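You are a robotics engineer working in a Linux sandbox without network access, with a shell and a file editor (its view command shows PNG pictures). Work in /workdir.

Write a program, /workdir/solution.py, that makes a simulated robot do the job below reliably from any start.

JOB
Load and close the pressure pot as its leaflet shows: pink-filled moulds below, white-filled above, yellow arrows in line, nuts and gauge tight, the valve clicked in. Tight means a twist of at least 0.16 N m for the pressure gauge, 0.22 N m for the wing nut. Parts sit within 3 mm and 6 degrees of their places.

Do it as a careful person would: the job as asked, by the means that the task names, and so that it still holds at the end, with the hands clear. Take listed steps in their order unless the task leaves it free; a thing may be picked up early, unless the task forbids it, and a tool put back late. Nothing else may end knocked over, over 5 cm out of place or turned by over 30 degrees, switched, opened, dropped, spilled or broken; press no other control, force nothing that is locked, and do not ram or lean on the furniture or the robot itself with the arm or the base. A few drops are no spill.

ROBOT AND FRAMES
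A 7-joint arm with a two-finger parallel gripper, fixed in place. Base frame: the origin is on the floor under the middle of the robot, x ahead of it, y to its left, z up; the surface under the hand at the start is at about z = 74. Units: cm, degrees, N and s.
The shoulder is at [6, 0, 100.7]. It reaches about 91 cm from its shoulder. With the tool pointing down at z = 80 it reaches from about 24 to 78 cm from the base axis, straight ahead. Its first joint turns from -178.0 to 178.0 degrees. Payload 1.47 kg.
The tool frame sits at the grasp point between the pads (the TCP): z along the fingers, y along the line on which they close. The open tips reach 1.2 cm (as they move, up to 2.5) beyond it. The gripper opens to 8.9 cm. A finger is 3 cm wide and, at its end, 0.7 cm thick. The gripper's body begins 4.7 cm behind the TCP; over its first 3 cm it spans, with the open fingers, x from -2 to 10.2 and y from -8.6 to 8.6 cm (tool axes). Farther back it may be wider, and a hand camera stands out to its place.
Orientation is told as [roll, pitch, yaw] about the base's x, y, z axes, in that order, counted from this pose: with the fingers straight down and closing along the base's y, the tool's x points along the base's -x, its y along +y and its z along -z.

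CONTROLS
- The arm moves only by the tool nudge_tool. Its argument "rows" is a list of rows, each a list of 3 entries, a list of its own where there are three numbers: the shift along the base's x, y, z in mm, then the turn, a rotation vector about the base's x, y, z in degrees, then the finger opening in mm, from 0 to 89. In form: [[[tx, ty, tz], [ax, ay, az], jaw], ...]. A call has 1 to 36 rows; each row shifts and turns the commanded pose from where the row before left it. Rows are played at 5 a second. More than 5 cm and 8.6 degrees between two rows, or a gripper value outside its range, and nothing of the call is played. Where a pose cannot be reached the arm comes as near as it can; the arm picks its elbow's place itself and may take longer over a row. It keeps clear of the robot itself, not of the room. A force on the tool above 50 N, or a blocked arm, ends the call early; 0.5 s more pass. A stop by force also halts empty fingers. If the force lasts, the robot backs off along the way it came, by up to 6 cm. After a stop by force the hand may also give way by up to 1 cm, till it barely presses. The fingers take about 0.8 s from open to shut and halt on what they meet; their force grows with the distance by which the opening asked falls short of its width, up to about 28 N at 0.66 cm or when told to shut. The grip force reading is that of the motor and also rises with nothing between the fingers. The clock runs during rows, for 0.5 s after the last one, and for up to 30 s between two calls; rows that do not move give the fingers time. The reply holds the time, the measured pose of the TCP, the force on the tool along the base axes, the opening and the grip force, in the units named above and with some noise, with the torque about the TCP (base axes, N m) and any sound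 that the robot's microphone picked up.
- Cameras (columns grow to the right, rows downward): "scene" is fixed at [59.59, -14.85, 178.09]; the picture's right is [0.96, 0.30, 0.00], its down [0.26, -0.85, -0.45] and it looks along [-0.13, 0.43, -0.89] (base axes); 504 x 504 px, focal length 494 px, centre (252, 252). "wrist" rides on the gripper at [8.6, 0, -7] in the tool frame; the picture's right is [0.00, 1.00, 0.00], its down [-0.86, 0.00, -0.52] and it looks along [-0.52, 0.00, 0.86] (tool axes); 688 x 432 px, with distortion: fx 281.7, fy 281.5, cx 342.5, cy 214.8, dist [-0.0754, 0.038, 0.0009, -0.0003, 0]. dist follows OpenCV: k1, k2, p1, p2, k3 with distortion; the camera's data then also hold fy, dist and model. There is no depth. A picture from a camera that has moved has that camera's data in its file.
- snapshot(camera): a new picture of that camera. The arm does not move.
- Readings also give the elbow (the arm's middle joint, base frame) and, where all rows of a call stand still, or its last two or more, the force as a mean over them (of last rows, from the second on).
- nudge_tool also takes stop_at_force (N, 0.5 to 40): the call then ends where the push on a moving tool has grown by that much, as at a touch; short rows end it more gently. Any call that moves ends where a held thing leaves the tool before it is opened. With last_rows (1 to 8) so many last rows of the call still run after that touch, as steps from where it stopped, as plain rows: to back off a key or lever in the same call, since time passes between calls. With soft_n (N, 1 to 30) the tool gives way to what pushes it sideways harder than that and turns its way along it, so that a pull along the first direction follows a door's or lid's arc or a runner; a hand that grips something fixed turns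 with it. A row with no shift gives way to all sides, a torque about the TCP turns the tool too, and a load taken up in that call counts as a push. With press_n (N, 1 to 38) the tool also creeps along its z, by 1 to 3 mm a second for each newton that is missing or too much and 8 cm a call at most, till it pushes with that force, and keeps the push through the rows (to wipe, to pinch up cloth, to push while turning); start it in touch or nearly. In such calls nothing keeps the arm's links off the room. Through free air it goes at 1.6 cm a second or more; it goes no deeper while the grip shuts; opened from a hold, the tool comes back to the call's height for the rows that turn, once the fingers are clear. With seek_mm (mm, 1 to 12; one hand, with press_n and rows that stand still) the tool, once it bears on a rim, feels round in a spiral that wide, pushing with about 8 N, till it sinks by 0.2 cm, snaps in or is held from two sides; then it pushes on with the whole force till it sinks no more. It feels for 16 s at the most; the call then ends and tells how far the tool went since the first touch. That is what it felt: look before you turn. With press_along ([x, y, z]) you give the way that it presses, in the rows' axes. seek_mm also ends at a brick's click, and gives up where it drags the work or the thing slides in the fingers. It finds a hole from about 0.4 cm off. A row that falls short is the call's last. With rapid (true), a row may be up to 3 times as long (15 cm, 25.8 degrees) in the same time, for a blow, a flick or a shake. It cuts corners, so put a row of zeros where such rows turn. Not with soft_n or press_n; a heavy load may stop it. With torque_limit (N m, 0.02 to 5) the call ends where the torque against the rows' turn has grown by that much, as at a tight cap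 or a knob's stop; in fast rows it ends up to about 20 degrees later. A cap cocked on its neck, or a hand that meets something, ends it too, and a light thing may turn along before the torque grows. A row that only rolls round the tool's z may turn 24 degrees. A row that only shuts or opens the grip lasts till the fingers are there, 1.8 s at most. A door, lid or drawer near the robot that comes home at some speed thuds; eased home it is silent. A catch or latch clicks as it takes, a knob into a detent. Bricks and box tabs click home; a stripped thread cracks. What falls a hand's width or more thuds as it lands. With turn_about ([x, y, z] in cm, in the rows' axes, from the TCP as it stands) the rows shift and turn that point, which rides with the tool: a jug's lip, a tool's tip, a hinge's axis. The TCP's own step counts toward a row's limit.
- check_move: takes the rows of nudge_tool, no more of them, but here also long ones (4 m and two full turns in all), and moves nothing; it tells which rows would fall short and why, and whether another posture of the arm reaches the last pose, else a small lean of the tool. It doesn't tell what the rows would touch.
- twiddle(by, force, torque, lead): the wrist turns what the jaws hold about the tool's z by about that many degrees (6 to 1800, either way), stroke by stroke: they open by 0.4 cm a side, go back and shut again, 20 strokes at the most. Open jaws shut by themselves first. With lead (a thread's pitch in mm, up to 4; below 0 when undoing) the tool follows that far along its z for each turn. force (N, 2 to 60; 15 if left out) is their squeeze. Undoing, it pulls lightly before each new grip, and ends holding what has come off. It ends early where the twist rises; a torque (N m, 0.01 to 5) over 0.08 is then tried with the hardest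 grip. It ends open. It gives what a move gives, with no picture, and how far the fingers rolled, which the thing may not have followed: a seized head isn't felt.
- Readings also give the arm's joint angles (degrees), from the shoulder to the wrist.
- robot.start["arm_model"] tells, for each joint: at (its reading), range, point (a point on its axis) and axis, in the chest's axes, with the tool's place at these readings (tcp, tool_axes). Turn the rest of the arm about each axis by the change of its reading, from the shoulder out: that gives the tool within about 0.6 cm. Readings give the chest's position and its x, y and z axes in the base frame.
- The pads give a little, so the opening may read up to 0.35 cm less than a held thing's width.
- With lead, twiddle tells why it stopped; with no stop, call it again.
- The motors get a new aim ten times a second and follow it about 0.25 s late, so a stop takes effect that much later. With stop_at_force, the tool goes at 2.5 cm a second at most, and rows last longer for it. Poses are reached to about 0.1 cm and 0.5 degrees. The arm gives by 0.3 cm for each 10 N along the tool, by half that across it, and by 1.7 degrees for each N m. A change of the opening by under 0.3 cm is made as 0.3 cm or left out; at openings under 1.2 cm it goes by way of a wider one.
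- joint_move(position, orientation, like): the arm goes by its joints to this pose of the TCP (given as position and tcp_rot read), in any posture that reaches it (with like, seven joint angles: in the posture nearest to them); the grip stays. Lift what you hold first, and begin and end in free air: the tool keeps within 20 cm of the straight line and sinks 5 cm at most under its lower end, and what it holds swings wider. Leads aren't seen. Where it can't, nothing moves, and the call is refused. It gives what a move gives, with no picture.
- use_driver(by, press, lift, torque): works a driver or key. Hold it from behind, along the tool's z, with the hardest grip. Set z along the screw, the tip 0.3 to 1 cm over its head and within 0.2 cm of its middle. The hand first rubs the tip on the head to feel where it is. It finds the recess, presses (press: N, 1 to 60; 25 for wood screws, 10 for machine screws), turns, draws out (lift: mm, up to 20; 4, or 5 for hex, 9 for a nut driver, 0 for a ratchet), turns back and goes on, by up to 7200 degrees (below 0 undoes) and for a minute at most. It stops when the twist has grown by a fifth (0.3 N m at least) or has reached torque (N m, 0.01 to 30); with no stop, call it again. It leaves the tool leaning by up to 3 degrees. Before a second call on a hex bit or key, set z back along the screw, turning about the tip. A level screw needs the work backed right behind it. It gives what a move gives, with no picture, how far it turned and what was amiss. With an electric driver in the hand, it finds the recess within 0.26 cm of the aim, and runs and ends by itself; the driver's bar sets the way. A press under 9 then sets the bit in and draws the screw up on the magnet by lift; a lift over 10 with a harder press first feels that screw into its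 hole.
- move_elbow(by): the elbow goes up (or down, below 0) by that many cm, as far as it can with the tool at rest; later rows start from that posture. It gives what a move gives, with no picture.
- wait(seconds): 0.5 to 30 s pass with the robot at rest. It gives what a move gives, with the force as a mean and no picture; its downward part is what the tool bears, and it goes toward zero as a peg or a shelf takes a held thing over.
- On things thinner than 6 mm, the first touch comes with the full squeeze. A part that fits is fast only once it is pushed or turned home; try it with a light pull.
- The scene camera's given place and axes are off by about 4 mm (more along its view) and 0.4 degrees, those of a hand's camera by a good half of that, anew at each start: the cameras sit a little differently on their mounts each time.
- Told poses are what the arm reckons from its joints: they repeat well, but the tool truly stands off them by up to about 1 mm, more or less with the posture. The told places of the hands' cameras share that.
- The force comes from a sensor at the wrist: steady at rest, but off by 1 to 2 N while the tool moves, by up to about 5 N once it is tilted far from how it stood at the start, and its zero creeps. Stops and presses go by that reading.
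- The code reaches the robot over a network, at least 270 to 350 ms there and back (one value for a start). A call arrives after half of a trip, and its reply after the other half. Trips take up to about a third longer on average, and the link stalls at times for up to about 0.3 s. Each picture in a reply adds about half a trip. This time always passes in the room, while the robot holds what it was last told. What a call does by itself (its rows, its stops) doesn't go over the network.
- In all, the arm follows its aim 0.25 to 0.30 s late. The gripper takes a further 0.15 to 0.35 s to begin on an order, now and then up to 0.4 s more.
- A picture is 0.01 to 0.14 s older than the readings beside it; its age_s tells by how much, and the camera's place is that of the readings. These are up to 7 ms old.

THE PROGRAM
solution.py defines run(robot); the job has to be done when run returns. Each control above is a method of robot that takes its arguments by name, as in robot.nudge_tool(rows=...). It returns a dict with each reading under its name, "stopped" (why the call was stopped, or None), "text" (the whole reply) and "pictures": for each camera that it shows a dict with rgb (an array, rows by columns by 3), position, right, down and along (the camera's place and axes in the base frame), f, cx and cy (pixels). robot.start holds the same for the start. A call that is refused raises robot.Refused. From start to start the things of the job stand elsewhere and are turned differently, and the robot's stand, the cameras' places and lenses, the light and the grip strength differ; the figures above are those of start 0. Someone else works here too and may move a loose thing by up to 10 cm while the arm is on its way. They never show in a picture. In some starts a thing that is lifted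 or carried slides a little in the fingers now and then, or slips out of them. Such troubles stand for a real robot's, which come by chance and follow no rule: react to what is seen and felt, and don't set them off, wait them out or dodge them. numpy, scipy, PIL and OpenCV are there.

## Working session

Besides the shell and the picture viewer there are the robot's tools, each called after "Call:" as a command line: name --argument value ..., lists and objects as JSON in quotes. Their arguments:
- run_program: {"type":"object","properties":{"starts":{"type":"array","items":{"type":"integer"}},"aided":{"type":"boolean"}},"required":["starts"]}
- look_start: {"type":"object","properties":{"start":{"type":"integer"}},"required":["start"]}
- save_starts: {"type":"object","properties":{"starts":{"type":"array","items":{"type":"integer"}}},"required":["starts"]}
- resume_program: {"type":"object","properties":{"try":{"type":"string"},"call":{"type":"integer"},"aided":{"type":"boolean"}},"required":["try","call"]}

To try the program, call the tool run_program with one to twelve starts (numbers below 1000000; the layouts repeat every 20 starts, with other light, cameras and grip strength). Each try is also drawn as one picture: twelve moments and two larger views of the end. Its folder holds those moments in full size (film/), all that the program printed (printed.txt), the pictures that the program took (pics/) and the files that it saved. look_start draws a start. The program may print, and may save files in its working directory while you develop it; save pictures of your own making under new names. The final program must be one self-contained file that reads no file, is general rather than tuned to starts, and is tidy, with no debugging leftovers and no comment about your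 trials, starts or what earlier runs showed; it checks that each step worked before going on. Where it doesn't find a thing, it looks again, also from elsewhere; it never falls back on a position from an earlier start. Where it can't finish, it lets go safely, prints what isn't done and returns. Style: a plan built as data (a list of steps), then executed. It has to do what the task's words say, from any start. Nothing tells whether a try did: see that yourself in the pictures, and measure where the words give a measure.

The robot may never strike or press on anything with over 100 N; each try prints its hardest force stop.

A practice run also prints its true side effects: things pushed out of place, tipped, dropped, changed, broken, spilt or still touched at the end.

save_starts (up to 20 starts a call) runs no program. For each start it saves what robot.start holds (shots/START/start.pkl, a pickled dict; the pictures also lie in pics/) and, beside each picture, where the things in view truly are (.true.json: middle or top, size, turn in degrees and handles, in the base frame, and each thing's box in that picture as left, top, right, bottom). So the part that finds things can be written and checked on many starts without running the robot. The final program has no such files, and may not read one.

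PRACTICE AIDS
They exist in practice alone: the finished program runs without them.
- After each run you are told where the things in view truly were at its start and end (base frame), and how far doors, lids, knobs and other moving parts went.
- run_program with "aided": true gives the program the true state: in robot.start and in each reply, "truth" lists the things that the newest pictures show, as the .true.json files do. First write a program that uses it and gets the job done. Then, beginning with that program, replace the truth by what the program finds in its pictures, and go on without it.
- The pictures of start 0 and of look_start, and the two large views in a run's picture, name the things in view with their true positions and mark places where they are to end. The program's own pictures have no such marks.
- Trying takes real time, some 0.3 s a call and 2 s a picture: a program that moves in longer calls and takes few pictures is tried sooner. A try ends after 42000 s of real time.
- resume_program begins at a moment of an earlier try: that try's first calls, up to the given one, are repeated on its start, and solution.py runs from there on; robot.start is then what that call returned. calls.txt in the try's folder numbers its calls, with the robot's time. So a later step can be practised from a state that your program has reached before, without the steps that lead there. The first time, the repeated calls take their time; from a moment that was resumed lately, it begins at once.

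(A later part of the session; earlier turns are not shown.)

```bash
cd /workdir && cat src/8_scene.py src/9_hand.py
```

```text
# ---------------------------------------------------------------- keeping track of things

INVENTORY = ((BASE, 1), (LEAFLET, 1), (LID, 1), (SHELF, 1), (SEAL, 1), (BARREL, 1), (MOULD, 4), (GAUGE, 1), (VALVE, 1),
             (NUT, 4), (BLOCK, 1))
WORK_AREA = (-25, -60), (105, 100)
IN_BLOCK = 0.9


class Scene:
    """Where things are, and the looking that keeps this true. `hints` are places where a missing kind of thing may be."""

    def __init__(self, arm, mover):
        self.arm, self.mover, self.eye, self.table, self.hints = arm, mover, None, None, {}
        self.things = [Thing(kind) for kind, count in INVENTORY for _ in range(count)]
        self.base = self.things[0]
        self.base.seat = BASE_SEAT

    def known(self, *left_out):
        return [thing for thing in self.things if thing.pose is not None and thing not in left_out]

    def loose(self, kind):
        return [thing for thing in self.things if thing.kind is kind and not thing.seat]

    def pot(self):
        return [thing for thing in self.things if thing.seat]

    def occupant(self, seat):
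        return next((thing for thing in self.things if thing.seat is seat), None)

    def seat_pose(self, seat):
        """Where a seat is, also while its support is still missing."""
        support = self.occupant(seat.support)
        return (support.pose if support else self.seat_pose(seat.support)) @ seat.place

    def relief(self, *left_out):
        return Relief(self.known(*left_out))

    def view(self):
        return View(self.arm.picture(), self.eye, self.arm.width)

    def look(self, target, distance, slant=0, side=0):
        """Takes the empty hand to where its camera sees the target."""
        relief = self.relief()
        self.mover.travel(self.mover.viewpoint(target, distance, relief, slant, side), relief, opening=WIDE_OPEN)
        return self.view()

    def overview(self, reach=51, bearing=0):
        """Pictures of the whole table, from an arc high over it."""
        pictures = []
        for angle in np.arange(-30, 96, 25) + bearing:
            pose = (shift(*self.mover.chain.shoulder[:2]) @ turn(Z, angle) @ shift(reach, 0, TABLE + 32)
                    @ turn(Z, 180) @ turn(Y, 31) @ HAND_DOWN)
            self.mover.travel(pose, self.relief(), opening=WIDE_OPEN)
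            pictures.append(self.arm.picture())
        self.eye = self.eye or Eye(pictures)
        return [View(picture, self.eye, WIDE_OPEN) for picture in pictures]

    def search_table(self, wanted):
        """Finds the wanted things anywhere on the table, looking again from elsewhere if need be."""
        for reach, bearing in ((51, 0), (60, 12), (42, -12)):
            wanted = self.find(wanted, self.overview(reach, bearing), *WORK_AREA, 0.4)
            if not wanted:
                break
        return wanted

    def taken(self, candidate, others):
        """Whether another thing is known to be where the candidate would be."""
        return any(length(carry(other.pose, other.kind.rough_skin)[:, :2] - candidate.middle[:2]).min() < 0.7
                   for other in others if {candidate.kind, other.kind} != {GAUGE, BLOCK})

    def settle(self, kind, pose, views):
        """Fits a thing that rests on the table, or a gauge that may stand in the drilled block."""
        floors = (0, IN_BLOCK) if kind is GAUGE and pose[2, 2] > 0.9 else (0,)
        fits = [fit_resting(kind, raised(pose, floor), views, reaches=(5, 3, 2, 2)) for floor in floors]
        return max(fits, key=lambda fit: fit.support)

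    def find(self, wanted, views, low, high, cell):
        """Looks for the wanted things in a part of the table, and gives those that are not there."""
        missing = list(wanted)
        for kind, count in INVENTORY:
            if not any(thing.kind is kind for thing in missing) or kind is LEAFLET and self.base in missing:
                continue
            yaws = heading(self.base.middle - self.mover.chain.shoulder) + np.arange(-60, 61, 3) if kind is LEAFLET else None
            top, candidates = TopMap(views, low, high, cell), []
            for rest in range(len(kind.rests)):
                for score, pose in top.search(kind, rest, count + 2, yaws=yaws):
                    if score > 0.15:
                        fit = self.settle(kind, pose, views)
                        candidates.append((score * fit.support * min(fit.samples / 60, 1), Thing(kind, fit.pose)))
            candidates.sort(key=lambda pair: -pair[0])
            for worth, candidate in candidates:
                seekers = [thing for thing in missing if thing.kind is kind]
                if seekers and worth > (0.44 if kind is NUT else 0.22) and not self.taken(candidate, self.known(*missing)):
                    thing = min(seekers, key=lambda t: 0 if t.pose is None else length(t.middle - candidate.middle))
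                    self.adopt(thing, candidate.pose, views)
                    missing.remove(thing)
            same = [thing for thing in self.known(*missing) if thing.kind is kind]
            self.hints[kind] = [candidate.middle for _, candidate in candidates if not self.taken(candidate, same)][:3]
        return missing

    def adopt(self, thing, pose, views):
        """Notes where a thing was found, and for a mould that shows its filling, the colour of that."""
        if thing.kind is MOULD and pose[2, 2] > 0.9:
            fills = carry(pose, np.vstack([np.c_[circle(0.6, 0, y), np.full(24, 1.6)] for y in FILLS]))
            before = thing.pinkness if thing.pose is not None and apart(thing.pose, pose) < 1 else 0.0
            thing.pinkness = max([before] + [view.share('pink', fills) or 0 for view in views])
        thing.pose, thing.fallen = pose, False

    def survey(self):
        """Finds all things, and the part of the table that they span."""
        missing = [thing for thing in self.search_table(self.things) if thing.kind is not BLOCK]
        if missing:
            raise Trouble('could not find: ' + ', '.join(thing.kind.name for thing in missing))
        points = np.vstack([carry(thing.pose, thing.kind.rough_skin) for thing in self.known()])
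        self.table = cv2.convexHull(points[points[:, 2] < TABLE + 2, :2].astype(np.float32))

    def calibrate(self):
        """Measures the base from several sides, and with it how the camera sits on the hand."""
        for _ in range(3):
            self.locate(self.base)
            views = [self.look(place_of(self.base.pose) + 2 * Z, distance, slant, side) for slant, side, distance in
                     ((0, 0, 27), (30, -90, 27), (30, 90, 27), (-15, 45, 25), (30, 0, 24))]
            fit = fit_edges(BASE, self.base.pose, views, reaches=(8, 6, 4, 2.5, 2, 2), calibrate=True)
            if fit.support > 0.7:
                self.base.pose = fit.pose
                return
            self.eye.mount = np.eye(4)
        raise Trouble('could not measure the base')

    def gone(self, thing, view):
        """Whether the view shows that a thing is no longer where it was."""
        view = view.without(other for other in self.known(thing) if other.middle[2] > thing.middle[2] + 0.3)
        if view.share('table', thing.middle[None]) is None:
            return False
        fit = fit_resting(thing.kind, thing.pose, [view], 0.5, reaches=(6, 3, 2))
        return fit.samples > 30 and fit.support < 0.25

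    def locate(self, thing):
        """Measures a loose thing from close by, and makes sure of its neighbours. Searches if it has moved."""
        over_pot = not thing.seat and length((thing.middle - self.base.middle)[:2]) < 10
        if (over_pot or thing.fallen) and self.search_round(thing, thing.middle) and thing.fallen:
            return
        for side in (0, 60, -60, 30):
            expected = thing.middle
            view = self.look(expected, 16 + 0.9 * thing.kind.radius, abs(side) / 4, side)
            near = [other for other in self.known(thing) if length(other.middle - expected) < 14 + other.kind.radius]
            moved = [other for other in near if not other.seat and other.kind is not LEAFLET and self.gone(other, view)]
            span = 12 + thing.kind.radius
            missing = self.find([thing] + moved, [view], expected - span, expected + span, 0.2)
            if missing:
                missing = self.search_table(missing)
                if thing in missing:
                    break
            elif length(thing.middle - expected) < 3:
                return
        places = [] if thing.seat else [thing.middle, self.base.middle] + self.hints.get(thing.kind, [])
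        if not any(self.search_round(thing, place) for place in places):
            raise Trouble(f'could not find the {thing.kind.name}')

    def search_round(self, thing, middle):
        """Looks for a loose thing near a place, however it lies: on the table, on the pot or askew on other things."""
        kind, floors = thing.kind, [0]
        if length((middle - self.base.middle)[:2]) < 22:
            floors += [PLATE_TOP, DISC_TOP] + [self.occupant(seat).pose[2, 3] + top - TABLE for seat, top in
                                               ((SHELF_SEAT, SHELF_TOP), (LID_SEAT, LID_TOP)) if self.occupant(seat)]
        alike = [other for other in self.known(thing) if other.kind in (kind, LEAFLET)]
        views = [self.look(middle, 22 + kind.radius, slant, side).without(alike) for slant, side in ((0, 0), (28, -70), (28, 70))]
        top = TopMap(views, middle - 14, middle + 14, 0.2)
        level = [fit_resting(kind, pose, views) for floor in floors for rest in range(len(kind.lies))
                 for score, pose in top.search(kind, rest, 2, floor) if score > 0.15]
        fits = level + [fit_edges(kind, pose, views, FREE, None, (10, 7, 4, 2.5, 2))
                        for pose in [thing.pose, *search_askew(kind, views, middle, 14)]]
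        colours = colour_match(kind, np.array([fit.pose for fit in fits]) @ shift(*kind.middle), views,
                               [colour_layers(kind, view, 0.5) for view in views])
        worths = np.array([fit.support * min(fit.samples / 100, 1) for fit in fits]) + np.minimum(colours, 1.1) / 2
        worths[len(level):] -= 0.08
        fit = fits[worths.argmax()]
        if worths.max() < 0.6 or fit.support < 0.45:
            return False
        found = Thing(kind, fit.pose)
        sunk = self.relief(thing).height(found.middle[None]) - found.lowest
        self.adopt(thing, raised(fit.pose, sunk if 0 < sunk < 0.35 else 0), views)
        thing.fallen = worths.argmax() >= len(level) or not thing.at_rest
        return True

    def uncovered(self, thing, views):
        """The views without what stands higher than a thing."""
        higher = [other for other in self.known(thing) if other.kind is not LEAFLET and other.pose[2, 3] > thing.pose[2, 3] + 0.3]
        return [view.without(higher) for view in views]

    def move_pot(self, part, pose):
        """Notes a new pose of one part of the pot; after more than a slight change the others go along."""
        change, skin = pose @ inverse(part.pose), carry(part.pose, part.kind.rough_skin)
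        for thing in self.pot() if length(carry(change, skin) - skin).max() > 0.3 else [part]:
            thing.pose = change @ thing.pose

    def track_pot(self, seat, views):
        """Brings the pose of the part in a seat up to date. False if the views don't show it there."""
        part = self.occupant(seat)
        fit = fit_resting(part.kind, part.pose, self.uncovered(part, views), 0.25)
        if fit.support > 0.45:
            self.move_pot(part, fit.pose)
        return fit.support > 0.27 or fit.samples < 40

    def find_pot(self):
        """Makes sure of where the pot stands, by its lid or else by its base, and searches if it has moved."""
        part = self.occupant(LID_SEAT) or self.base
        for _ in range(3):
            views = [self.look(place_of(part.pose), 30, 20, side) for side in (-60, 60)]
            if self.track_pot(part.seat, views):
                return
            middle, views = place_of(part.pose), [view.without(self.known(*self.pot())) for view in views]
            pose = TopMap(views, middle - 24, middle + 24, 0.3).search(part.kind, 0, floor=middle[2] - TABLE)[0][1]
            self.move_pot(part, fit_resting(part.kind, pose, views).pose)
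        raise Trouble('could not find the pot')

    def inspect(self, thing, support=None):
        """Measures a part on the pot from two sides, and with it the part in the seat `support`."""
        views = [self.look(thing.middle, 17 + thing.kind.radius, 25, side) for side in (-60, 60)]
        if support and not self.track_pot(support, views):
            raise Trouble('the pot has moved')
        return fit_edges(MOULD_IN_TRAY if thing.kind is MOULD else thing.kind, thing.pose, self.uncovered(thing, views), FREE)


# ---------------------------------------------------------------- handling parts

HELD_FIRMLY = (0.05, 0.02, 0.02, 0.5, 1.5, 0.5)
HELD_LOOSELY = (0.12, 0.03, 0.12, 1.0, 6.0, 1.0)


class Hand:
    """Picks parts up, carries them and puts them down. `hold` is the held part's pose in the tool's axes."""

    def __init__(self, scene, planner):
        self.scene, self.planner, self.arm, self.mover = scene, planner, scene.arm, scene.mover
        self.thing = self.grip = self.hold = self.first_hold = self.origin = None
        self.slid, self.doubted = False, np.eye(4)

    def headroom(self, thing, tool, opening):
        """How far the tool has to rise from a pose for the fingertips to pass over the thing."""
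        return carry(thing.pose, thing.kind.rough_skin)[:, 2].max() + 1.0 - carry(tool, hand_skin(opening))[:, 2].min()

    def pick(self, thing, grip):
        """Takes hold of the thing. False if it is no longer there when the hand arrives."""
        arm, scene = self.arm, self.scene
        height = self.headroom(thing, thing.pose @ grip.pose, grip.opening)
        self.mover.travel(raised(thing.pose @ grip.pose, height), scene.relief(), opening=grip.opening)
        fit = fit_resting(thing.kind, thing.pose, scene.uncovered(thing, [scene.view()]), 0.3)
        if fit.support > 0.55:
            thing.pose = fit.pose
        elif fit.samples > 20 and fit.support < 0.35 and apart(self.doubted, thing.pose) > 0.5:
            self.doubted = thing.pose
            return False
        tool = thing.pose @ grip.pose
        if not self.reach_down(tool, height, grip, thing.lowest) or not self.close_on(grip):
            self.planner.shunned.append(tool)
            raise Trouble(f'the fingers did not get hold of the {thing.kind.name}')
        self.thing, self.grip, self.origin, self.slid = thing, grip, thing.pose, False
        self.hold = self.first_hold = inverse(raised(tool, arm.pose[2, 3] - tool[2, 3])) @ thing.pose
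        return True

    def reach_down(self, tool, height, grip, floor):
        """Lowers the open fingers to a grip, feeling for the floor if it is close. False if something is in the way."""
        arm = self.arm
        opened, closed = (carry(tool, hand_skin(opening))[:, 2].min() - floor for opening in (grip.opening, grip.width or 2.0))
        feel = closed < 0.2
        arm.close_in(raised(tool, height - 0.7))
        arm.close_in(raised(tool, -opened - 0.25 if feel else 0), 0.15 if feel else 0.3, stop_at_force=3 if feel else 6)
        if arm.pose[2, 3] - tool[2, 3] > 0.3:
            return False
        return arm.go(raised(arm.aim, opened - closed + 0.03)) if feel else True

    def close_on(self, grip):
        """Shuts the jaws. True if they then stand as wide as the part should make them."""
        self.arm.set_jaw(grip.squeeze)
        self.arm.rest()
        return max(0.3, grip.width - 0.6) < self.arm.width < (grip.width or WIDE_OPEN) + 0.5

    def check_grip(self):
        thing = self.thing
        thing.pose = self.arm.pose @ self.hold
        if self.arm.lost_hold or self.arm.width < max(self.grip.squeeze + 0.12, self.grip.width - 0.7, 0.3):
            under = self.scene.relief(thing).height(carry(thing.pose, thing.kind.rough_skin))
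            thing.pose, thing.fallen, self.thing = raised(thing.pose, min(under - thing.lowest, 0)), True, None
            raise Trouble(f'the {thing.kind.name} slipped out')

    def held_fast(self, height=2.0):
        """Lifts the part straight up, and tells whether something keeps it down."""
        low, force = self.arm.pose[2, 3], 4 if self.thing.kind.small else 15
        while not self.arm.go(raised(self.arm.aim, low + height - self.arm.pose[2, 3]), 0.4, stop_at_force=force):
            self.check_grip()
            if self.arm.pose[2, 3] < low + 0.2 or force > 8:
                return True
            force += 5
        self.check_grip()
        return False

    def sight(self):
        """Measures how the part sits in the fingers, where it may have slid down, and gives the view."""
        self.check_grip()
        view, tool, thing = self.scene.view(), self.arm.pose, self.thing
        pads, expected = tool @ shift(z=tip_reach(self.arm.width) - 0.6), tool @ self.first_hold
        firm = slid = fit_edges(thing.kind, expected, [view], HELD_FIRMLY, pads, (5, 3, 2))
        if firm.support < 0.5:
            slid = max((fit_edges(thing.kind, raised(expected, -drop), [view], HELD_LOOSELY, raised(pads, -drop))
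                        for drop in np.arange(0, 1.1, 0.25)), key=lambda fit: fit.support)
        if slid.support > max(firm.support + 0.2, 0.5):
            self.hold = self.first_hold = inverse(tool) @ slid.pose
            self.slid = True
        elif firm.support > 0.45:
            self.hold = inverse(tool) @ firm.pose
        thing.pose = tool @ self.hold
        return view

    def bring(self, pose):
        """Carries the part to a pose."""
        self.mover.travel(pose @ inverse(self.hold), self.scene.relief(self.thing), load=carry(self.hold, self.thing.kind.rough_skin))

    def lower(self, pose, clear, beyond):
        """Lowers the part till it touches, between `clear` over the pose and `beyond` under it. Gives how high it stands."""
        self.arm.close_in(raised(pose, clear) @ inverse(self.hold), 0.3, stop_at_force=4)
        if not self.arm.stopped:
            self.arm.close_in(raised(pose, -beyond) @ inverse(self.hold), 0.15, stop_at_force=4)
        self.check_grip()
        return self.thing.pose[2, 3] - pose[2, 3]

    def let_go(self):
        thing, self.thing = self.thing, None
        self.arm.set_jaw(self.grip.opening)
        self.arm.go(raised(self.arm.aim, max(1.0, self.headroom(thing, self.arm.pose, self.grip.opening))), 1.0)

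    def set_down(self, pose):
        """Puts the part on the table."""
        self.bring(raised(pose, 1.5))
        self.lower(pose, 0.7, 0.8)
        self.thing.fallen = not Thing(self.thing.kind, pose).at_rest
        self.let_go()

    def put_back(self):
        """Returns a held part to where it was taken from. Failing that, it is let go where it has a support."""
        if not self.thing:
            return
        self.check_grip()
        try:
            if not self.held_fast():
                return self.set_down(self.origin)
        except Trouble:
            if not self.thing:
                raise
            self.lower(raised(self.thing.pose, TABLE - self.thing.lowest), 0.3, 0.8)
        self.let_go()

    def get_clear(self):
        """Frees the empty hand from whatever it touches."""
        if not self.thing:
            if self.arm.width > self.arm.jaw + 0.3:
                self.arm.set_jaw(self.arm.width + 1)
            self.arm.go(raised(self.arm.aim, 3.0), 1.0)

    def fit_in(self, pose, seat):
        """Puts the part into a seat, lining the two up in the camera's picture.

        A part with a thread is let go only once the thread holds it against a light pull.
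        """
        in_seat = inverse(self.scene.seat_pose(seat)) @ pose
        self.sight()
        self.bring(raised(pose, seat.depth + 0.9))
        for retry in range(4):
            pose = self.line_up(seat, in_seat)
            height = self.lower(pose, seat.depth + 0.3, 0.45)
            went_in = height < (0.05 if seat.kind.thread else 0.21) and not self.slid and not retry or self.feel_in(pose)
            if went_in and not seat.kind.thread or self.held_fast(pose[2, 3] + seat.depth + 0.9 - self.thing.pose[2, 3]):
                return self.let_go()
        raise Trouble(f'the {seat.kind.name} does not go into its place')

    def line_up(self, seat, in_seat):
        """Brings the part right over its seat, and gives the pose in which it is to end."""
        for _ in range(3):
            if not self.scene.track_pot(seat.support, [self.sight()]):
                raise Trouble('the pot has moved')
            pose = self.scene.seat_pose(seat) @ in_seat
            hover = raised(pose, seat.depth + 0.9)
            if apart(hover, self.thing.pose) < 0.25:
                break
            self.arm.close_in(hover @ inverse(self.hold), 0.5, stop_at_force=6)
        return pose

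    def feel_in(self, pose):
        """Feels round for the way in. True if the part has gone in."""
        self.arm.follow([self.arm.aim] * 5, press_n=8, seek_mm=3, press_along=[0, 0, -1])
        self.check_grip()
        height = self.thing.pose[2, 3] - pose[2, 3]
        return height < 0.27 if 'sank' in (self.arm.stopped or '') else height < 0.17 and not self.thing.kind.small
```

```bash
cd /workdir && cat src/a_fasten.py src/b_job.py
```

```text
# ---------------------------------------------------------------- fastening

Wrench = namedtuple('Wrench', 'tool_at first last opening squeeze width slack give')
"""A way to turn a part: the tool's pose by angle, the free arc, the jaws' openings,
the angle by which the part always lags, and the angle by which it lags more under load."""

VALVE_PRESSES = pinches((0, 0, VALVE_HEIGHT), 0.0, 0.0, ALL_ROUND, (0, 15, 30), 0.0)
BACK_OFF = shift(z=-3.2)


class Fastener:
    """Turns the nuts and the gauge and presses the valve home. Angles count clockwise, the way that tightens."""

    def __init__(self, scene, planner):
        self.scene, self.planner, self.arm, self.mover = scene, planner, scene.arm, scene.mover

    def free_arc(self, tool_at, opening, thing):
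        """The first and last angle of the longest arc on which the tool's poses are in reach and clear."""
        angles = np.arange(0, 360, 10.0)
        margin, joints, _ = self.mover.rate(tool_at(angles), hand_skin(opening), self.scene.relief(thing))
        spare = self.mover.chain.solve(tool_at(angles) @ BACK_OFF)[1]
        order = np.roll(np.arange(36), -joints[:, 6].argmin())
        free = np.r_[False, ((margin >= 0) & (spare > 4) & (np.abs(joints[:, 6]) < 155))[order], False]
        starts, ends = np.flatnonzero(np.diff(free)).reshape(-1, 2).T
        if not len(starts):
            return 0.0, 0.0
        best = (ends - starts).argmax()
        return angles[order[starts[best]]], angles[order[starts[best]]] + 10.0 * (ends - starts - 1)[best]

    def fork(self, nut):
        """The fingers as a loose fork round a nut's wings, leaning as little as the reach allows."""
        centre = place_of(raised(self.scene.seat_pose(nut.seat), 0.6))
        across = unit(np.cross(centre - self.mover.chain.shoulder, Z))
        for lean in range(0, 25, 3):
            def tool_at(angles):
                return shift(*centre) @ turn(across, lean) @ turn(-Z, angles) @ HAND_DOWN @ shift(z=0.8 - tip_reach(2.2))
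            first, last = self.free_arc(tool_at, 5.0, nut)
            if last - first >= 220:
                return Wrench(tool_at, first, (first + last + 220) / 2, 5.0, 2.2, 2.2, 29, 0)
        raise Trouble('a wing nut is out of reach')

    def pliers(self, nut):
        """The fingers shut on a nut's boss. Under load they slip till they bear on the wings."""
        return self.fork(nut)._replace(squeeze=0.0, width=1.65, slack=0, give=21)

    def clamp(self, gauge):
        """The fingers shut on the gauge's head, tilted as little as the reach allows."""
        axis = shift(*place_of(raised(self.scene.seat_pose(gauge.seat), -min(gauge.turned / 3600, 0.3))))
        for tilt in (0, 10, 20, 30):
            grip = pinches((0, 0, 2.9), 4.12, 5.2, (0,), (tilt,), 0.9)[0]

            def tool_at(angles):
                return axis @ turn(-Z, angles) @ grip.pose
            first, last = self.free_arc(tool_at, grip.opening, gauge)
            if last - first >= 140 - 3 * tilt:
                return Wrench(tool_at, first, last, grip.opening, 0.0, grip.width, 0, 0)
        raise Trouble('the gauge is out of reach')

    def sight_nut(self, nut):
        """Measures from above how a nut's wings stand and how far down it is. False if it doesn't show on its stud."""
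        view = self.scene.view()
        if not self.scene.track_pot(LID_SEAT, [view]):
            raise Trouble('the pot has moved')
        starts = [nut.pose @ turn(Z, yaw) @ shift(z=rise) for yaw, rise in zip(*grid(range(0, 180, 20), (0, 0.4)))]
        fit = max((fit_edges(NUT, start, [view], (0.05, 0.05, 0.2, 0, 0, 10), None, (6, 3, 2)) for start in starts),
                  key=lambda fit: fit.support)
        if fit.support > 0.5:
            nut.pose = shift(*place_of(self.scene.seat_pose(nut.seat))[:2], fit.pose[2, 3]) @ turn(Z, heading(fit.pose[:3, 0]))
        return fit.support > 0.5

    def first_angle(self, thing, wrench):
        """Where a stroke begins. On a nut the pads have to stand along the wings."""
        latest = wrench.last - 44
        return latest - (latest + heading(thing.pose[:3, 0])) % 180 if thing.kind is NUT else wrench.first

    def approach(self, thing, wrench):
        """Sets the open fingers round the part, and gives their angle."""
        arm, angle = self.arm, self.first_angle(thing, wrench)
        self.mover.travel(wrench.tool_at(angle) @ BACK_OFF, self.scene.relief(), opening=wrench.opening)
        if thing.kind is NUT and self.sight_nut(thing):
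            angle = self.sweep(lambda angles: wrench.tool_at(angles) @ BACK_OFF, angle, self.first_angle(thing, wrench), 21)
        arm.close_in(wrench.tool_at(angle) @ shift(z=-2.5))
        if not arm.close_in(wrench.tool_at(angle), 0.4, stop_at_force=8):
            raise Trouble(f'the fingers met something beside the {thing.kind.name}')
        return angle

    def twist(self, thing):
        """The torque that the tool meets about a part's axis."""
        return (self.arm.torque + np.cross(place_of(self.arm.pose - thing.pose) / 100, self.arm.force))[2]

    def sweep(self, tool_at, start, end, step, **options):
        """Turns the tool from one angle toward another, and gives the angle that it came to."""
        rolls_only = angle_between(tool_at(0.0)[:3, 2], tool_at(90.0)[:3, 2]) < 0.01
        count = int(abs(end - start) / min(step, 21 if rolls_only else 7)) + 1
        if self.arm.follow(tool_at(np.linspace(start, end, count + 1)[1:]), **options):
            return end
        if 'torque' not in self.arm.stopped and 'left the tool' not in self.arm.stopped:
            raise Trouble(self.arm.stopped)
        angles = np.linspace(start, end, 600)
        return angles[length(rotation_vector(tool_at(angles) @ inverse(self.arm.pose))).argmin()]

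    def stroke(self, tool_at, angle, end, step, twist, meter):
        """Turns toward the end angle, creeping once there is resistance. Gives the angle and the twist there."""
        readings, level, creeps = [0.0, 0.0], 0.0, 0
        while angle < end and level < twist:
            if creeps > 0 or level > 0.08:
                angle, creeps = self.sweep(tool_at, angle, angle + 1.5, 3), creeps - 1
            else:
                angle, creeps = self.sweep(tool_at, angle, end, step, torque_limit=0.12), 18
            readings.append(meter())
            level = max(np.mean(readings[-3:]), readings[-1] - 0.18)
        return angle, level

    def screw(self, thing, wrench, until, twist):
        """Turns a part, stroke by stroke, till it has gone `until` degrees in all. True if it meets the twist first."""
        arm, thread = self.arm, thing.kind.thread
        angle = self.approach(thing, wrench)
        offset = place_of(arm.aim - wrench.tool_at(angle))
        while True:
            start, idle = angle, self.twist(thing)
            sinking = thread.pitch / 360 * (thing.kind is GAUGE and thing.turned < 1100)

            def tool_at(angles):
                return shift(*offset) @ shift(z=-sinking * (angles - start)) @ wrench.tool_at(angles)

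            arm.set_jaw(wrench.squeeze)
            if abs(arm.width - wrench.width) > 0.5:
                raise Trouble(f'the fingers did not close properly on the {thing.kind.name}')
            goal = min(until, thread.free) if thing.turned < thread.free - 5 else until
            end = min(wrench.last, start + wrench.slack + goal - thing.turned)
            angle, level = self.stroke(tool_at, start, end, 21 if goal <= thread.free else 3, twist,
                                       lambda: self.twist(thing) - idle)
            went = max(angle - start - wrench.slack - wrench.give * (level > 0.1), 0)
            thing.turned += went
            thing.pose = thing.pose @ turn(-Z, went) @ shift(z=-thread.pitch * went / 360)
            arm.set_jaw(wrench.opening)
            if level >= twist or thing.turned > until - 5 - wrench.give:
                arm.go(arm.aim @ BACK_OFF, 1.0)
                return level >= twist
            offset = offset - Z * sinking * went
            angle = self.sweep(lambda angles: shift(*offset) @ wrench.tool_at(angles), angle, self.first_angle(thing, wrench), 21)

    def press_valve(self, valve, seen):
        """Sets the shut fingertips on the valve's cap where it was seen, draws it upright and presses it home."""
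        arm, home = self.arm, self.scene.seat_pose(VALVE_HOME)
        costs = self.planner.grip_costs(VALVE_PRESSES, home[None], self.scene.relief(valve))[0]
        costs += [press.cost for press in VALVE_PRESSES]
        if not np.isfinite(costs.min()):
            raise Trouble('the valve is out of reach')
        tool = home @ VALVE_PRESSES[costs.argmin()].pose
        touch = shift(*place_of((seen - home) @ shift(z=VALVE_HEIGHT))) @ tool
        self.mover.travel(raised(touch, 1.5), self.scene.relief(), opening=0.0)
        arm.close_in(raised(touch, 0.7))
        arm.close_in(raised(touch, -0.5), 0.15, stop_at_force=4)
        arm.push_down(raised(tool, -0.4), 40)
        arm.go(raised(arm.aim, 2.5), 1.0)


# ---------------------------------------------------------------- the job

class Job:
    """The actions that the plan's steps name. Each raises Trouble unless it has seen or felt that it worked."""

    def __init__(self, robot):
        self.arm = Arm(robot)
        self.mover = Mover(self.arm)
        self.scene = Scene(self.arm, self.mover)
        self.planner = Planner(self.mover)
        self.hand = Hand(self.scene, self.planner)
        self.fastener = Fastener(self.scene, self.planner)

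    def survey(self):
        self.scene.survey()

    def calibrate(self):
        self.scene.calibrate()

    def choose(self, seat):
        """The loose part that is to go into a seat: one that has fallen, else the nearest."""
        loose = self.scene.loose(seat.kind)
        for thing in loose:
            if not any(other.pink == seat.pink for other in loose):
                self.scene.locate(thing)
        fitting = [thing for thing in loose if thing.pink == seat.pink]
        if not fitting:
            raise Trouble('no mould with the right filling is to be seen')
        return min(fitting, key=lambda thing: (not thing.fallen, apart(thing.pose, self.scene.seat_pose(seat))))

    def install(self, seat):
        """Brings a part to its seat, by way of the table where it needs a new grip."""
        scene, hand, thing = self.scene, self.hand, self.choose(seat)
        for _ in range(10):
            scene.locate(thing)
            if thing.pink != seat.pink:
                thing = self.choose(seat)
                continue
            blocker = self.blocker(thing)
            if blocker:
                self.move_aside(blocker)
                continue
            seats = scene.seat_pose(seat) @ turn(Z, np.arange(0, 360, seat.period or 15))
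            move = self.planner.next_carry(thing, seats, scene.relief(thing), scene.table)
            if not hand.pick(thing, move.grip):
                continue
            if hand.held_fast():
                hand.let_go()
                return self.confirm(thing, seat)
            if move.final:
                hand.fit_in(move.goal, seat)
                return self.confirm(thing, seat)
            hand.set_down(move.goal)
        raise Trouble(f'the {seat.kind.name} does not come to lie so that it can be fitted')

    def confirm(self, thing, seat):
        """Makes sure that a part sits in its seat, and gives the part. A thread has shown that by holding it there."""
        fit = Fit(thing.pose, 1.0, 0) if thing.kind.thread else self.scene.inspect(thing, seat.support)
        place = self.scene.seat_pose(seat)
        yaw = heading((inverse(place) @ fit.pose)[:3, 0])
        twisted = wrapped(yaw, seat.period) if seat.period else 0
        seated = Thing(thing.kind, place @ turn(Z, yaw - twisted))
        thing.pose = fit.pose
        off, lean = thing.middle - seated.middle, angle_between(fit.pose[:3, 2], Z)
        snug = (fit.support > 0.4 and length(off[:2]) < 0.3 + np.radians(lean) * thing.kind.middle[2] and off[2] < 0.22
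                and abs(twisted) < 5 and lean < seat.lean)
        if not (length(off) < 1.2 if thing.kind.thread else snug):
            raise Trouble(f'the {thing.kind.name} does not sit in its place')
        thing.pose, thing.seat = seated.pose, seat
        return thing

    def access(self, thing, others):
        """The costs of a thing's grips where it lies among the others."""
        return self.planner.grip_costs(thing.kind.grips, thing.pose[None], Relief(others))[0]

    def blocker(self, thing):
        """A loose part that leaves the hand no way to a thing, if there is one."""
        scene = self.scene
        if np.isinf(self.access(thing, scene.known(thing)).min()):
            loose = [other for other in scene.known(thing) if other.kind.grips and not other.seat]
            for other in sorted(loose, key=lambda other: length(other.middle - thing.middle) - other.kind.radius)[:4]:
                if self.access(thing, scene.known(thing, other)).min() < np.inf:
                    return other
        return None

    def move_aside(self, thing):
        self.scene.locate(thing)
        move = self.planner.relocation(thing, self.scene.relief(thing), self.scene.table)
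        if self.hand.pick(thing, move.grip):
            self.hand.set_down(move.goal)

    def make_room(self, seats):
        """Moves small parts away that would be hard to get at once these seats are taken."""
        scene = self.scene
        coming = [Thing(seat.kind, scene.seat_pose(seat)) for seat in seats]
        for thing in 2 * (scene.loose(NUT) + scene.loose(VALVE) + scene.loose(GAUGE)):
            now, later = self.access(thing, scene.known(thing)), self.access(thing, scene.known(thing) + coming)
            if later.min() > 2.5 and np.isfinite(later).sum() < np.isfinite(now).sum():
                self.move_aside(thing)

    def run_down(self, seat):
        """Spins a nut down its stud till it is nearly on the lid."""
        nut, thread = self.scene.occupant(seat) or self.install(seat), NUT.thread
        self.fastener.screw(nut, self.fastener.fork(nut), thread.free, 0.1)
        if not self.fastener.sight_nut(nut) and self.scene.inspect(nut).support < 0.4:
            nut.seat, nut.turned = None, 0.0
            raise Trouble('the wing nut has come off its stud')
        turns = (self.scene.seat_pose(seat)[2, 3] - nut.pose[2, 3]) / thread.pitch
        if 360 * turns < thread.free / 2:
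            nut.turned = 360 * max(turns, 0)
            raise Trouble('the wing nut does not run down its stud')

    def tighten(self, seats, twist):
        """Turns the nuts crosswise, half a turn at a time, till each has met the twist."""
        nuts, fastener = [self.scene.occupant(seat) for seat in seats], self.fastener
        while nuts:
            if max(nut.turned for nut in nuts) > NUT.thread.most:
                raise Trouble('a wing nut turns without getting tight')
            nuts = [nut for nut in nuts if not fastener.screw(nut, fastener.pliers(nut), nut.turned + 180, twist)]

    def click_valve(self):
        """Presses the valve, and makes sure that it has sunk into its catch."""
        valve = self.scene.occupant(VALVE_PORT)
        self.fastener.press_valve(valve, self.scene.inspect(valve, LID_SEAT).pose)
        self.confirm(valve, VALVE_HOME)

    def tighten_gauge(self, twist):
        gauge = self.scene.occupant(GAUGE_PORT)
        if not self.fastener.screw(gauge, self.fastener.clamp(gauge), GAUGE.thread.most, twist):
            raise Trouble('the gauge turns without getting tight')

    def withdraw(self):
        self.scene.look(place_of(self.scene.base.pose) + 12 * Z, 32, 30)

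    def recovery(self):
        """What is done after trouble, before the step is tried anew."""
        return [self.hand.put_back, self.hand.get_clear] + [self.scene.find_pot] * (self.scene.table is not None)


Step = namedtuple('Step', 'text action arguments', defaults=[()])

PLAN = [
    Step('find the parts', Job.survey),
    Step('measure the base', Job.calibrate),
    *[Step('put a pink-filled mould on the base', Job.install, [seat]) for seat in LOWER_TRAYS],
    Step('stand the shelf over them', Job.install, [SHELF_SEAT]),
    *[Step('put a white-filled mould on the shelf', Job.install, [seat]) for seat in UPPER_TRAYS],
    Step('make room round the pot', Job.make_room, [[BARREL_SEAT, LID_SEAT, *NUT_SEATS]]),
    Step('put the barrel on', Job.install, [BARREL_SEAT]),
    Step('put the seal on the barrel', Job.install, [SEAL_SEAT]),
    Step('put the lid on with the arrows in line', Job.install, [LID_SEAT]),
    *[step for seat in NUT_SEATS for step in (Step('put a wing nut on its stud', Job.install, [seat]),
                                              Step('run the wing nut down', Job.run_down, [seat]))],
    Step('snug the wing nuts up crosswise', Job.tighten, [NUT_SEATS, 0.15]),
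    Step('tighten the wing nuts crosswise', Job.tighten, [NUT_SEATS, 0.33]),
    Step('go over the wing nuts once more', Job.tighten, [NUT_SEATS, 0.33]),
    Step('put the valve in its port', Job.install, [VALVE_PORT]),
    Step('press the valve till it clicks', Job.click_valve),
    Step('put the gauge in its port', Job.install, [GAUGE_PORT]),
    Step('screw the gauge tight', Job.tighten_gauge, [0.25]),
    Step('take the hand away', Job.withdraw),
]
ATTEMPTS = 8


def attempt(robot, action, *arguments):
    """Runs an action. Gives what went wrong, if anything did."""
    try:
        action(*arguments)
    except (Trouble, robot.Refused) as trouble:
        return str(trouble)


def perform(robot, job, step):
    """Does one step, anew after trouble. Gives the last trouble if it could not be done."""
    for _ in range(ATTEMPTS):
        trouble = attempt(robot, step.action, job, *step.arguments)
        if trouble is None:
            return None
        for action in job.recovery():
            attempt(robot, action)
    return trouble


def run(robot):
    job = Job(robot)
    for number, step in enumerate(PLAN):
        trouble = perform(robot, job, step)
        if trouble:
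            print(f'Stopped: {trouble}. Not done:', '; '.join(left.text for left in PLAN[number:]))
            return
    print('The pressure pot is loaded and closed.')
```

```bash
cd /workdir && cat dev/v dev/meta.py dev/shim.py dev/lg dev/rounds.py dev/plan.py dev/x_drop.py; ls dev
```

```text
#!/bin/bash
# run python from stdin with dev imports; old views are removed first
rm -f /workdir/view/*.png; cd /workdir
( echo "import sys,time,pickle,glob; sys.path[:0]=['/workdir/dev','/workdir']"; echo "from src import *"; echo "import tools as T"; cat ) > /tmp/v_$$.py; python3 /tmp/v_$$.py
import glob,pickle
exec(open('/workdir/dev/truth.py').read())
KINDS={k.name:k for k in list(globals().values()) if isinstance(k,Kind)}
class Run:
    def __init__(s,name):
        s.d=sorted(glob.glob(f'/workdir/runs/{name}*'),key=len)[0]; s.M=pickle.load(open(s.d+'/meta.pkl','rb')); s.fits=s.M['fits']
        s.files=dict(zip(sorted(s.M['pics'])[::-1],sorted(glob.glob(s.d+'/pics/*_wrist.png'),key=lambda f:int(f.split('/')[-1].split('_')[0]))[::-1]))
        s.eye=Eye.__new__(Eye); s.eye.__dict__.update(s.M['eye'])
    def view(s,n):
        p=dict(s.M['pics'][n]); p['rgb']=cv2.imread(s.files[n])[...,::-1].copy(); return View(p,s.eye,p['w'])
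    def truth(s,n,kind=None): return [true_thing(t) for t in s.M['pics'][n]['truth'] if t['name'] in KIND_OF and (kind is None or KIND_OF[t['name']] is kind)]
    def show(s,i,r=110,k=4,dots=True,j=0,kind=None,pose=None,gain=1.3):
        f=s.fits[i]; v=s.view(f['pics'][j]); kind=kind or KINDS[f['kind']]; pose=f['fit'][0] if pose is None else pose
        im=crop(overlay(v,[(kind,pose)] if dots else [],gain,k),v,Thing(kind,pose).middle,r,k).copy(); cv2.putText(im,'%d %s'%(i,f['who']),(3,14),0,.5,(255,255,0),1); return im
def overlay(view,items,gain=1.3,k=2):
    im=cv2.resize(np.clip(view.picture['rgb']*gain,0,255).astype(np.uint8),None,fx=k,fy=k,interpolation=cv2.INTER_CUBIC)
    for kind,pose in items:
        P,f,n,w=trace_edges(kind,pose,view,2)
        if not len(P): continue
        u=view.project(carry(pose,P)); m=np.abs(((u-f)*n).sum(1))
        for a,b,c in zip(u,w,m): cv2.circle(im,tuple(np.round((a+.5)*k-.5).astype(int).tolist()),1 if k>2 else 0,(0,255,0) if b>.5 and c<1.2 else (255,0,0),-1)
    return im
def crop(im,view,point,r,k=2):
    x,y=((view.project(np.array([point]))[0]+.5)*k).astype(int); im=cv2.copyMakeBorder(im,r,r,r,r,cv2.BORDER_CONSTANT); return im[max(y,0):y+2*r,max(x,0):x+2*r]


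# ================= dev shim
import pickle, time, traceback, sys
_L=open('log.txt','w'); _M=dict(pics={},fits=[],states={},calls={}); _S=dict(n=CALL0,t=0,truth=[],job=None,depth=0,troubles=[])
_KINDS={k.name:k for k in globals().values() if isinstance(k,Kind)}
_SEATS=[BASE_SEAT,*LOWER_TRAYS,SHELF_SEAT,*UPPER_TRAYS,BARREL_SEAT,SEAL_SEAT,LID_SEAT,*NUT_SEATS,VALVE_PORT,GAUGE_PORT,VALVE_HOME]
def _f(a,d=2): return '('+' '.join('%.*f'%(d,x) for x in np.ravel(a))+')'
def _log(*a): print(*a,file=_L); _L.flush()
class _Proxy:
    def __init__(s,robot): s.r=robot; s.Refused=robot.Refused; s.start=dict(robot.start)
    def __getattr__(s,name):
        def call(**k):
            try: o=getattr(s.r,name)(**k)
            except s.r.Refused as e: _log('   REFUSED',name,str(e)[:300]); raise
            _S['n']+=1; n=_S['n']; _S['t']=o.get('t',_S['t'])
            if name=='snapshot':
                p=o['pictures'][k['camera']]; p['n']=n; _S['truth']=o.get('truth',[]); a=_S['job'].arm
                _M['pics'][n]=dict({x:y for x,y in p.items() if x!='rgb'},truth=_S['truth'],tool=a.pose,w=a.width)
            else:
                _M['calls'][n]=(name,k,{x:y for x,y in o.items() if x not in('pictures','truth')})
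                ex={x:y for x,y in k.items() if x not in('rows','position','orientation','like','press_along')}
                r=k.get('rows'); tx=[l for l in o['text'].split('\n') if any(w in l for w in('heard','left the','sank','felt','short'))]
                _log('   c%d %.0fs'%(n,_S['t']),name[:5],*(['%dr'%len(r),_f(np.sum([x[0] for x in r],0),1),'%.0f°'%length(np.sum([x[1] for x in r],0)),'j%.0f'%r[-1][2]] if r else []),ex or '','>',_f(o['position']),'F'+_f(o['ft_force'],1),'Tz%.2f'%o['ft_torque'][2],'w%.2f'%o['grip_width'],str(o['stopped'] or '')[:70],' | '.join(tx)[:250])
            return o
        return call
def _err(kind,pose):
    c=[true_thing(t) for t in _S['truth'] if t['name'] in KIND_OF and KIND_OF[t['name']].name==kind.name]
    if not c: return None
    m=Thing(kind,pose).middle; o=min(c,key=lambda o:length(o.middle-m))
    return np.r_[m-o.middle,wrapped(heading(pose[:3,0])-heading(o.pose[:3,0]),kind.period) if kind.period else 0]
def _hook(fn):
  def w(kind,pose,views,*a,**k):
    f=fn(kind,pose,views,*a,**k); who=sys._getframe(1).f_code.co_name
    
    if who not in('<listcomp>','<genexpr>','settle','fit_resting'):
        e=_err(kind,f.pose); d=f.pose@inverse(pose); job=_S['job']
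        _M['fits'].append(dict(who=who,kind=kind.name,pose=pose,pics=[v.picture['n'] for v in views],args=a,fit=tuple(f),err=e,mount=views[0].eye.mount,things=_things(job),step=_S.get('step')))
        if who!='gone' or f.support<.3: _log('  fit#%d'%(len(_M['fits'])-1),who,kind.name,[v.picture['n'] for v in views],'s%.2f n%d'%(f.support,f.samples),'d'+_f(Thing(kind,f.pose).middle-Thing(kind,pose).middle),_f(rotation_vector(d),1),'' if e is None else 'err'+_f(e))
    return f
  return w
fit_edges=_hook(fit_edges); fit_resting=_hook(fit_resting)
def _things(job): return [(t.kind.name,t.pose,None if t.seat is None else _SEATS.index(t.seat),t.pinkness) for t in job.scene.things]
def _trace(cls,name,show=lambda a,r:''):
    fn=getattr(cls,name)
    def w(*a,**k):
        _log(' >',name,*[x.kind.name for x in a if hasattr(x,'kind')]); r=fn(*a,**k); s=show(a,r)
        if s: _log(' =',name,s)
        return r
    setattr(cls,name,w)
def _tilt(p): return '%.0f'%angle_between(p[:3,2],-Z)
_trace(Scene,'locate',lambda a,r:_f(a[1].middle)+' pink%.2f err'%a[1].pinkness+_f(_err(a[1].kind,a[1].pose) if _err(a[1].kind,a[1].pose) is not None else []))
_trace(Scene,'search_table',lambda a,r:'missing '+str([t.kind.name for t in r]))
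for _n in('next_carry','relocation'): _trace(Planner,_n,lambda a,r:'cost%.1f w%.1f final%d tilt %s>%s'%(r.cost,r.grip.width,r.final,_tilt(a[1].pose@r.grip.pose),_tilt(r.goal@r.grip.pose)))
for _n in('set_down','fit_in','let_go'): _trace(Hand,_n)
_sg=Hand.sight
def _sg2(s):
    b=s.first_hold; v=_sg(s)
    if s.first_hold is not b: _log('  SLID',_f(place_of(s.first_hold-b)),'err',_f(_err(s.thing.kind,s.thing.pose) if _err(s.thing.kind,s.thing.pose) is not None else []))
    return v
Hand.sight=_sg2
_trace(Hand,'pick',lambda a,r:'' if r else '!! MOVED')
_trace(Hand,'lower',lambda a,r:'%.2f'%r); _trace(Hand,'feel_in',lambda a,r:'%s %.2f'%(r,a[0].thing.pose[2,3]-a[1][2,3]))
for _n in('screw','press_valve'): _trace(Fastener,_n,lambda a,r:'%s %.0f'%(r,a[1].turned))
_trace(Fastener,'stroke',lambda a,r:'%.0f° T%.2f'%(r[0]-a[2],r[1]))
def _tn(t):
    c=[x for x in _S['truth'] if KIND_OF.get(x['name']) and KIND_OF[x['name']].name==t.kind.name]
    if not c: return ''
    x=min(c,key=lambda x:length(np.array(x['centre'])-t.middle)); return ' true %s yaw%.0f tilt%.0f'%(_f(x['centre'],1),x['yaw'],x['tilt'])
_trace(Fastener,'sight_nut',lambda a,r:'%s z%.2f yaw%.0f err'%(r,a[1].middle[2],heading(a[1].pose[:3,0]))+_f(_err(NUT,a[1].pose) if _err(NUT,a[1].pose) is not None else [])+_tn(a[1]))
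_trace(Fastener,'fork',lambda a,r:'lean %s arc %.0f..%.0f'%(_tilt(r.tool_at(0.)),r.first,r.last)); _trace(Fastener,'clamp',lambda a,r:'tilt %s arc %.0f..%.0f'%(_tilt(r.tool_at(0.)),r.first,r.last))
_trace(Scene,'inspect',lambda a,r:'s%.2f tilt%.1f'%(r.support,angle_between(r.pose[:3,2],Z))); _trace(Scene,'find_pot'); _trace(Scene,'search_round',lambda a,r:'%s %s tilt%.0f fallen%d'%(r,_f(a[1].middle),angle_between(a[1].pose[:3,2],Z),a[1].fallen)+_tn(a[1]))
_trace(Job,'confirm',lambda a,r:'off'+_f(Thing(r.kind,_M['fits'][-1]['fit'][0]).middle-r.middle))
_trace(Hand,'put_back'); _trace(Hand,'held_fast',lambda a,r:'FAST' if r else '')
_sr=Scene.search_round
def _sr2(s,thing,middle):
    n=_S['n']; pre=_things(_S['job']); r=_sr(s,thing,middle); _M.setdefault('rounds',[]).append(dict(i=s.things.index(thing),middle=middle,things=pre,pics=[k for k in _M['pics'] if k>n],found=r,pose=thing.pose)); return r
Scene.search_round=_sr2
_init=Trouble.__init__
def _ti(s,*a): _init(s,*a); _log('!! TROUBLE',*a); _S['troubles'].append('%d:%s'%(_S.get('step',-1),str(a[0])[:60]))
Trouble.__init__=_ti
_perform=perform
def perform(robot,job,step):
    i=[k for k,s in enumerate(PLAN) if s is step][0]; _S['step']=i; _S['job']=job; sc=job.scene
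    if STATE and i<STATE['step']: return None
    if STATE and i==STATE['step']:
        for t,(k,p,s,pk) in zip(sc.things,STATE['things']): t.pose,t.seat,t.pinkness=None if p is None else np.array(p),None if s is None else _SEATS[s],pk
        sc.eye=Eye.__new__(Eye); sc.eye.__dict__.update({k:np.array(v,np.float32 if k=='table_rgb' else float) for k,v in STATE['eye'].items()}); sc.table=np.array(STATE['table'],np.float32); job.arm.aim=np.array(STATE['aim']); job.arm.jaw=STATE['jaw']; [setattr(sc.things[int(k)],'turned',v) for k,v in STATE['turned'].items()]
    if sc.eye: _M['states'][i]=dict(step=i,call=_S['n'],things=_things(job),eye=dict(sc.eye.__dict__),table=sc.table,aim=job.arm.aim,jaw=job.arm.jaw,turned={k:t.turned for k,t in enumerate(sc.things)},start=_S['start'])
    if i>LAST: return 'dev stop'
    _log('STEP',i,step.text,'call',_S['n'],'t%.0f cpu%.0f mb%d'%(_S['t'],time.process_time(),__import__('resource').getrusage(0).ru_maxrss>>10))
    return _perform(robot,job,step)
_run=run
def run(robot):
    p=_Proxy(robot); keys=('arm_model','chest position','chest axes')
    if STATE: p.start.update(STATE['start'])
    _S['start']={k:p.start[k] for k in keys}
    import io,contextlib; out=io.StringIO()
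    try:
        with contextlib.redirect_stdout(out): _run(p)
    except Exception: _log(traceback.format_exc()); print(traceback.format_exc()[-600:])
    finally:
        if _S['job'] and _S['job'].scene.eye: _M['eye']=dict(_S['job'].scene.eye.__dict__); _M['end']=_things(_S['job'])
        pickle.dump(_M,open('meta.pkl','wb')); _log(out.getvalue()); print(out.getvalue()[:70].strip(),_S['troubles'][:8])
#!/bin/bash
# lg RUN FROM TO [calls]: log of steps FROM..TO
f=$(ls -d /workdir/runs/$1* | head -1)/log.txt
awk -v a=$2 -v b=$3 '/^STEP/{s=$2} s>=a&&s<=b' $f | ( [ -n "$4" ] && cat || grep -v "^   c" ) | grep -v "^ > \(locate\|next_carry\|stroke\|fork\|clamp\|sight_nut\|inspect\|confirm\|lower\|let_go\|pick\|search_table\|relocation\|held_fast\|search_round\)" | sed -E "s/'stop_at_force': /sf/; s/'torque_limit': /tl/; s/stopped in row ([0-9]+): the force on the tool changed.*/STOPF\1/; s/stopped in row ([0-9]+): the torque.*/STOPT\1/; s/-0\.0+([ )])/0\1/g; s/([ (])0\.0+([ )])/\10\2/g; s/([ (])0\.0+([ )])/\10\2/g; s/wing nut/nut/; s/([ (-])0\./\1./g" | cut -c1-190
exec(open('/workdir/dev/meta.py').read())
class FA: pass
def replay(R,r):
    SE=[BASE_SEAT,*LOWER_TRAYS,SHELF_SEAT,*UPPER_TRAYS,BARREL_SEAT,SEAL_SEAT,LID_SEAT,*NUT_SEATS,VALVE_PORT,GAUGE_PORT,VALVE_HOME]
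    a=FA(); a.chain=Chain(list(R.M['states'].values())[0]['start']); sc=Scene(a,Mover(a)); sc.table=list(R.M['states'].values())[0]['table']
    for t,(k,p,s,pk) in zip(sc.things,r['things']): t.pose,t.seat,t.pinkness=p,None if s is None else SE[s],pk
    it=iter(r['pics']); sc.look=lambda *a,**k:R.view(next(it)); th=sc.things[r['i']]
    import inspect,sys
    loc={}
    def tr(f,e,a):
        if f.f_code.co_name!='search_round': return None
        def t2(f,e,a):
            if e=='return': loc.update(f.f_locals)
            return t2
        return t2
    sys.settrace(tr); ok=sc.search_round(th,r['middle']); sys.settrace(None)
    return sc,th,ok,loc
def report(name,ks=None):
  for d in sorted(glob.glob(f'/workdir/runs/{name}*')):
    R=Run(d.split('/')[-1]); seen=[]
    for k,r in enumerate(R.M.get('rounds',[])):
        kind=KINDS[r['things'][r['i']][0]]
        c=[t for n in r['pics'] for t in R.M['pics'][n]['truth'] if KIND_OF.get(t['name']) is kind and not any(length(np.array(t['centre'])-Thing(kind,p).middle)<1.2 for j,(kk,p,_,_) in enumerate(r['things']) if kk==kind.name and j!=r['i'])]
        tr=min(c,key=lambda t:length(np.array(t['centre'])-r['middle'])) if c else None
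        key=(kind.name,tr and tuple(np.round(tr['centre'])),tuple(np.round(r['middle']/4)))
        if key in seen or ks and k not in ks: continue
        seen.append(key); sc,th,ok,L=replay(R,r); b=np.argmax(L['worths']); f=L['fits'][b]; m=Thing(kind,f.pose).middle
        print(d.split('/')[-1],k,kind.name,ok,'level' if b<len(L['level']) else 'askew','s%.2f n%d c%.2f w%.2f'%(f.support,f.samples,L['colours'][b],L['worths'][b]),'tilt%.0f'%angle_between(f.pose[:3,2],Z),tr and ('true',tr['tilt'],'err',(m-tr['centre']).round(1).tolist(),'far%.0f'%length((r['middle']-tr['centre'])[:2])))
exec(open('dev/truth.py').read())
import os
class FA: pass
def layout(s):
    TH=[true_thing(t) for t in T.truth(s)]
    base=[t for t in TH if t.kind is BASE][0]
    if os.path.exists(f'dev/leaf{s}.pkl'): lp=pickle.load(open(f'dev/leaf{s}.pkl','rb'))
    else:
        az=45 if heading(base.middle-[6,0,0])>30 else 0; lp=shift(*place_of(base.pose))@turn(Z,az)@shift(15,0,0)
    return TH+[Thing(LEAFLET,lp)],base
SE=[(MOULD,(3.3,0,1.72)),(MOULD,(-3.3,0,1.72)),(SHELF,(0,0,1.72)),(MOULD,(3.3,0,4.72)),(MOULD,(-3.3,0,4.72)),(BARREL,(0,0,1.15)),(SEAL,(0,0,7.95)),(LID,(0,0,9.05))]+[(NUT,(x,y,10.4)) for x,y in STUDS]+[(VALVE,(0,4.6,10.4)),(GAUGE,(0,-4.6,10.4))]
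for s in STARTS:
    t0=time.time(); a=FA(); a.chain=Chain(T.load(s)); pl=Planner(Mover(a)); TH,base=layout(s)
    P=np.vstack([carry(t.pose,t.kind.rough_skin) for t in TH]); table=cv2.convexHull(P[P[:,2]<76,:2].astype(np.float32)); out=[]
    for k,p in SE:
        t=[t for t in TH if t.kind is k and not t.seat][0]; rel=Relief([o for o in TH if o is not t]); o=k.name[0]
        for i in range(5):
            c=pl.next_carry(t,base.pose@shift(*p)@turn(Z,np.arange(0,360,15 if k is NUT else k.period or 15)),rel,table)
            if i==0: o+='%.0f'%c.cost if np.isfinite(c.cost) else '!!!'
            if not np.isfinite(c.cost): break
            tl=[angle_between((q@c.grip.pose)[:3,2],-Z) for q in (t.pose,c.goal)]
            if max(tl)>1 or i or not c.final: o+=':%.0f'%tl[0]+('>%.0f'%tl[1] if abs(tl[0]-tl[1])>3 else '')
            t.pose=c.goal
            if c.final: break
        t.pose=base.pose@shift(p[0],p[1],p[2]-(.8 if k is NUT else 0)); t.seat=1; out.append(o)
    print(s,'%.0fs'%(time.time()-t0),' '.join(out))

_done=set(); _held=Hand.held_fast
def _held2(s,*a):
    r=_held(s,*a)
    if r or a or _S['step'] in _done or _S['step'] in (3,6): return r
    _done.add(_S['step']); th=s.thing; sc=s.scene
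    ch=np.random.default_rng(int(abs(th.origin0[0,3])*1000) if hasattr(th,'origin0') else int(abs(s.origin[0,3])*1000))
    others=sorted([o for o in sc.known(th) if o.kind is not LEAFLET and (not o.seat or o is sc.base) and (not o.kind.small or o.kind is GAUGE)],key=lambda o:length(o.middle-th.middle))[:3]
    for _ in range(30):
        o=others[ch.integers(len(others))]; ang=ch.uniform(0,6.28); rad=ch.uniform(.5,1)*o.kind.radius*.8+ch.uniform(0,.6)*th.kind.radius
        p=turned_in_place(th.pose,np.r_[ch.normal(0,8,2),0]); t=Thing(th.kind,p); p=shift(*(o.middle-t.middle+rad*np.array([np.cos(ang),np.sin(ang),0]))*[1,1,0])@p; t.pose=p
        under=sc.relief(th).height(carry(p,th.kind.rough_skin)); p=raised(p,max(under+2.5,TABLE+12)-t.lowest)
        if s.mover.rate((p@inverse(s.hold))[None],hand_skin(8.9),sc.relief(th))[0][0]>=.7 and length(t.middle[:2]-[6,0])<66: break
    _log('X drop',th.kind.name,'on',o.kind.name,_f(Thing(th.kind,p).middle))
    s.bring(p); s.arm.set_jaw(min(s.grip.opening+1.5,8.9)); s.arm.lost_hold=True; s.check_grip()
Hand.held_fast=_held2
for _i in (12,14,16,18,19,20,21,23,25): PLAN[_i]=Step('skip',lambda job:None)
build.py
collect.py
data.py
ed.py
endcheck.py
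f.sh
findtest.py
g0.pkl
g1.pkl
geo2.py
geo_fit.py
leaf1.pkl
leaf11.pkl
leaf13.pkl
leaf17.pkl
leaf18.pkl
leaf2.pkl
leaf3.pkl
leaf4.pkl
leaf5.pkl
leaf7.pkl
leaf8.pkl
leaf9.pkl
lg
lg.sh
meta.py
moves.py
nutfit.py
nutobs.py
plan.py
rounds.py
shim.py
slides.py
slips.py
src.py
truth.py
v
x_catch.py
x_drop.py
x_kin.py
x_lib.py
x_tight.py
```

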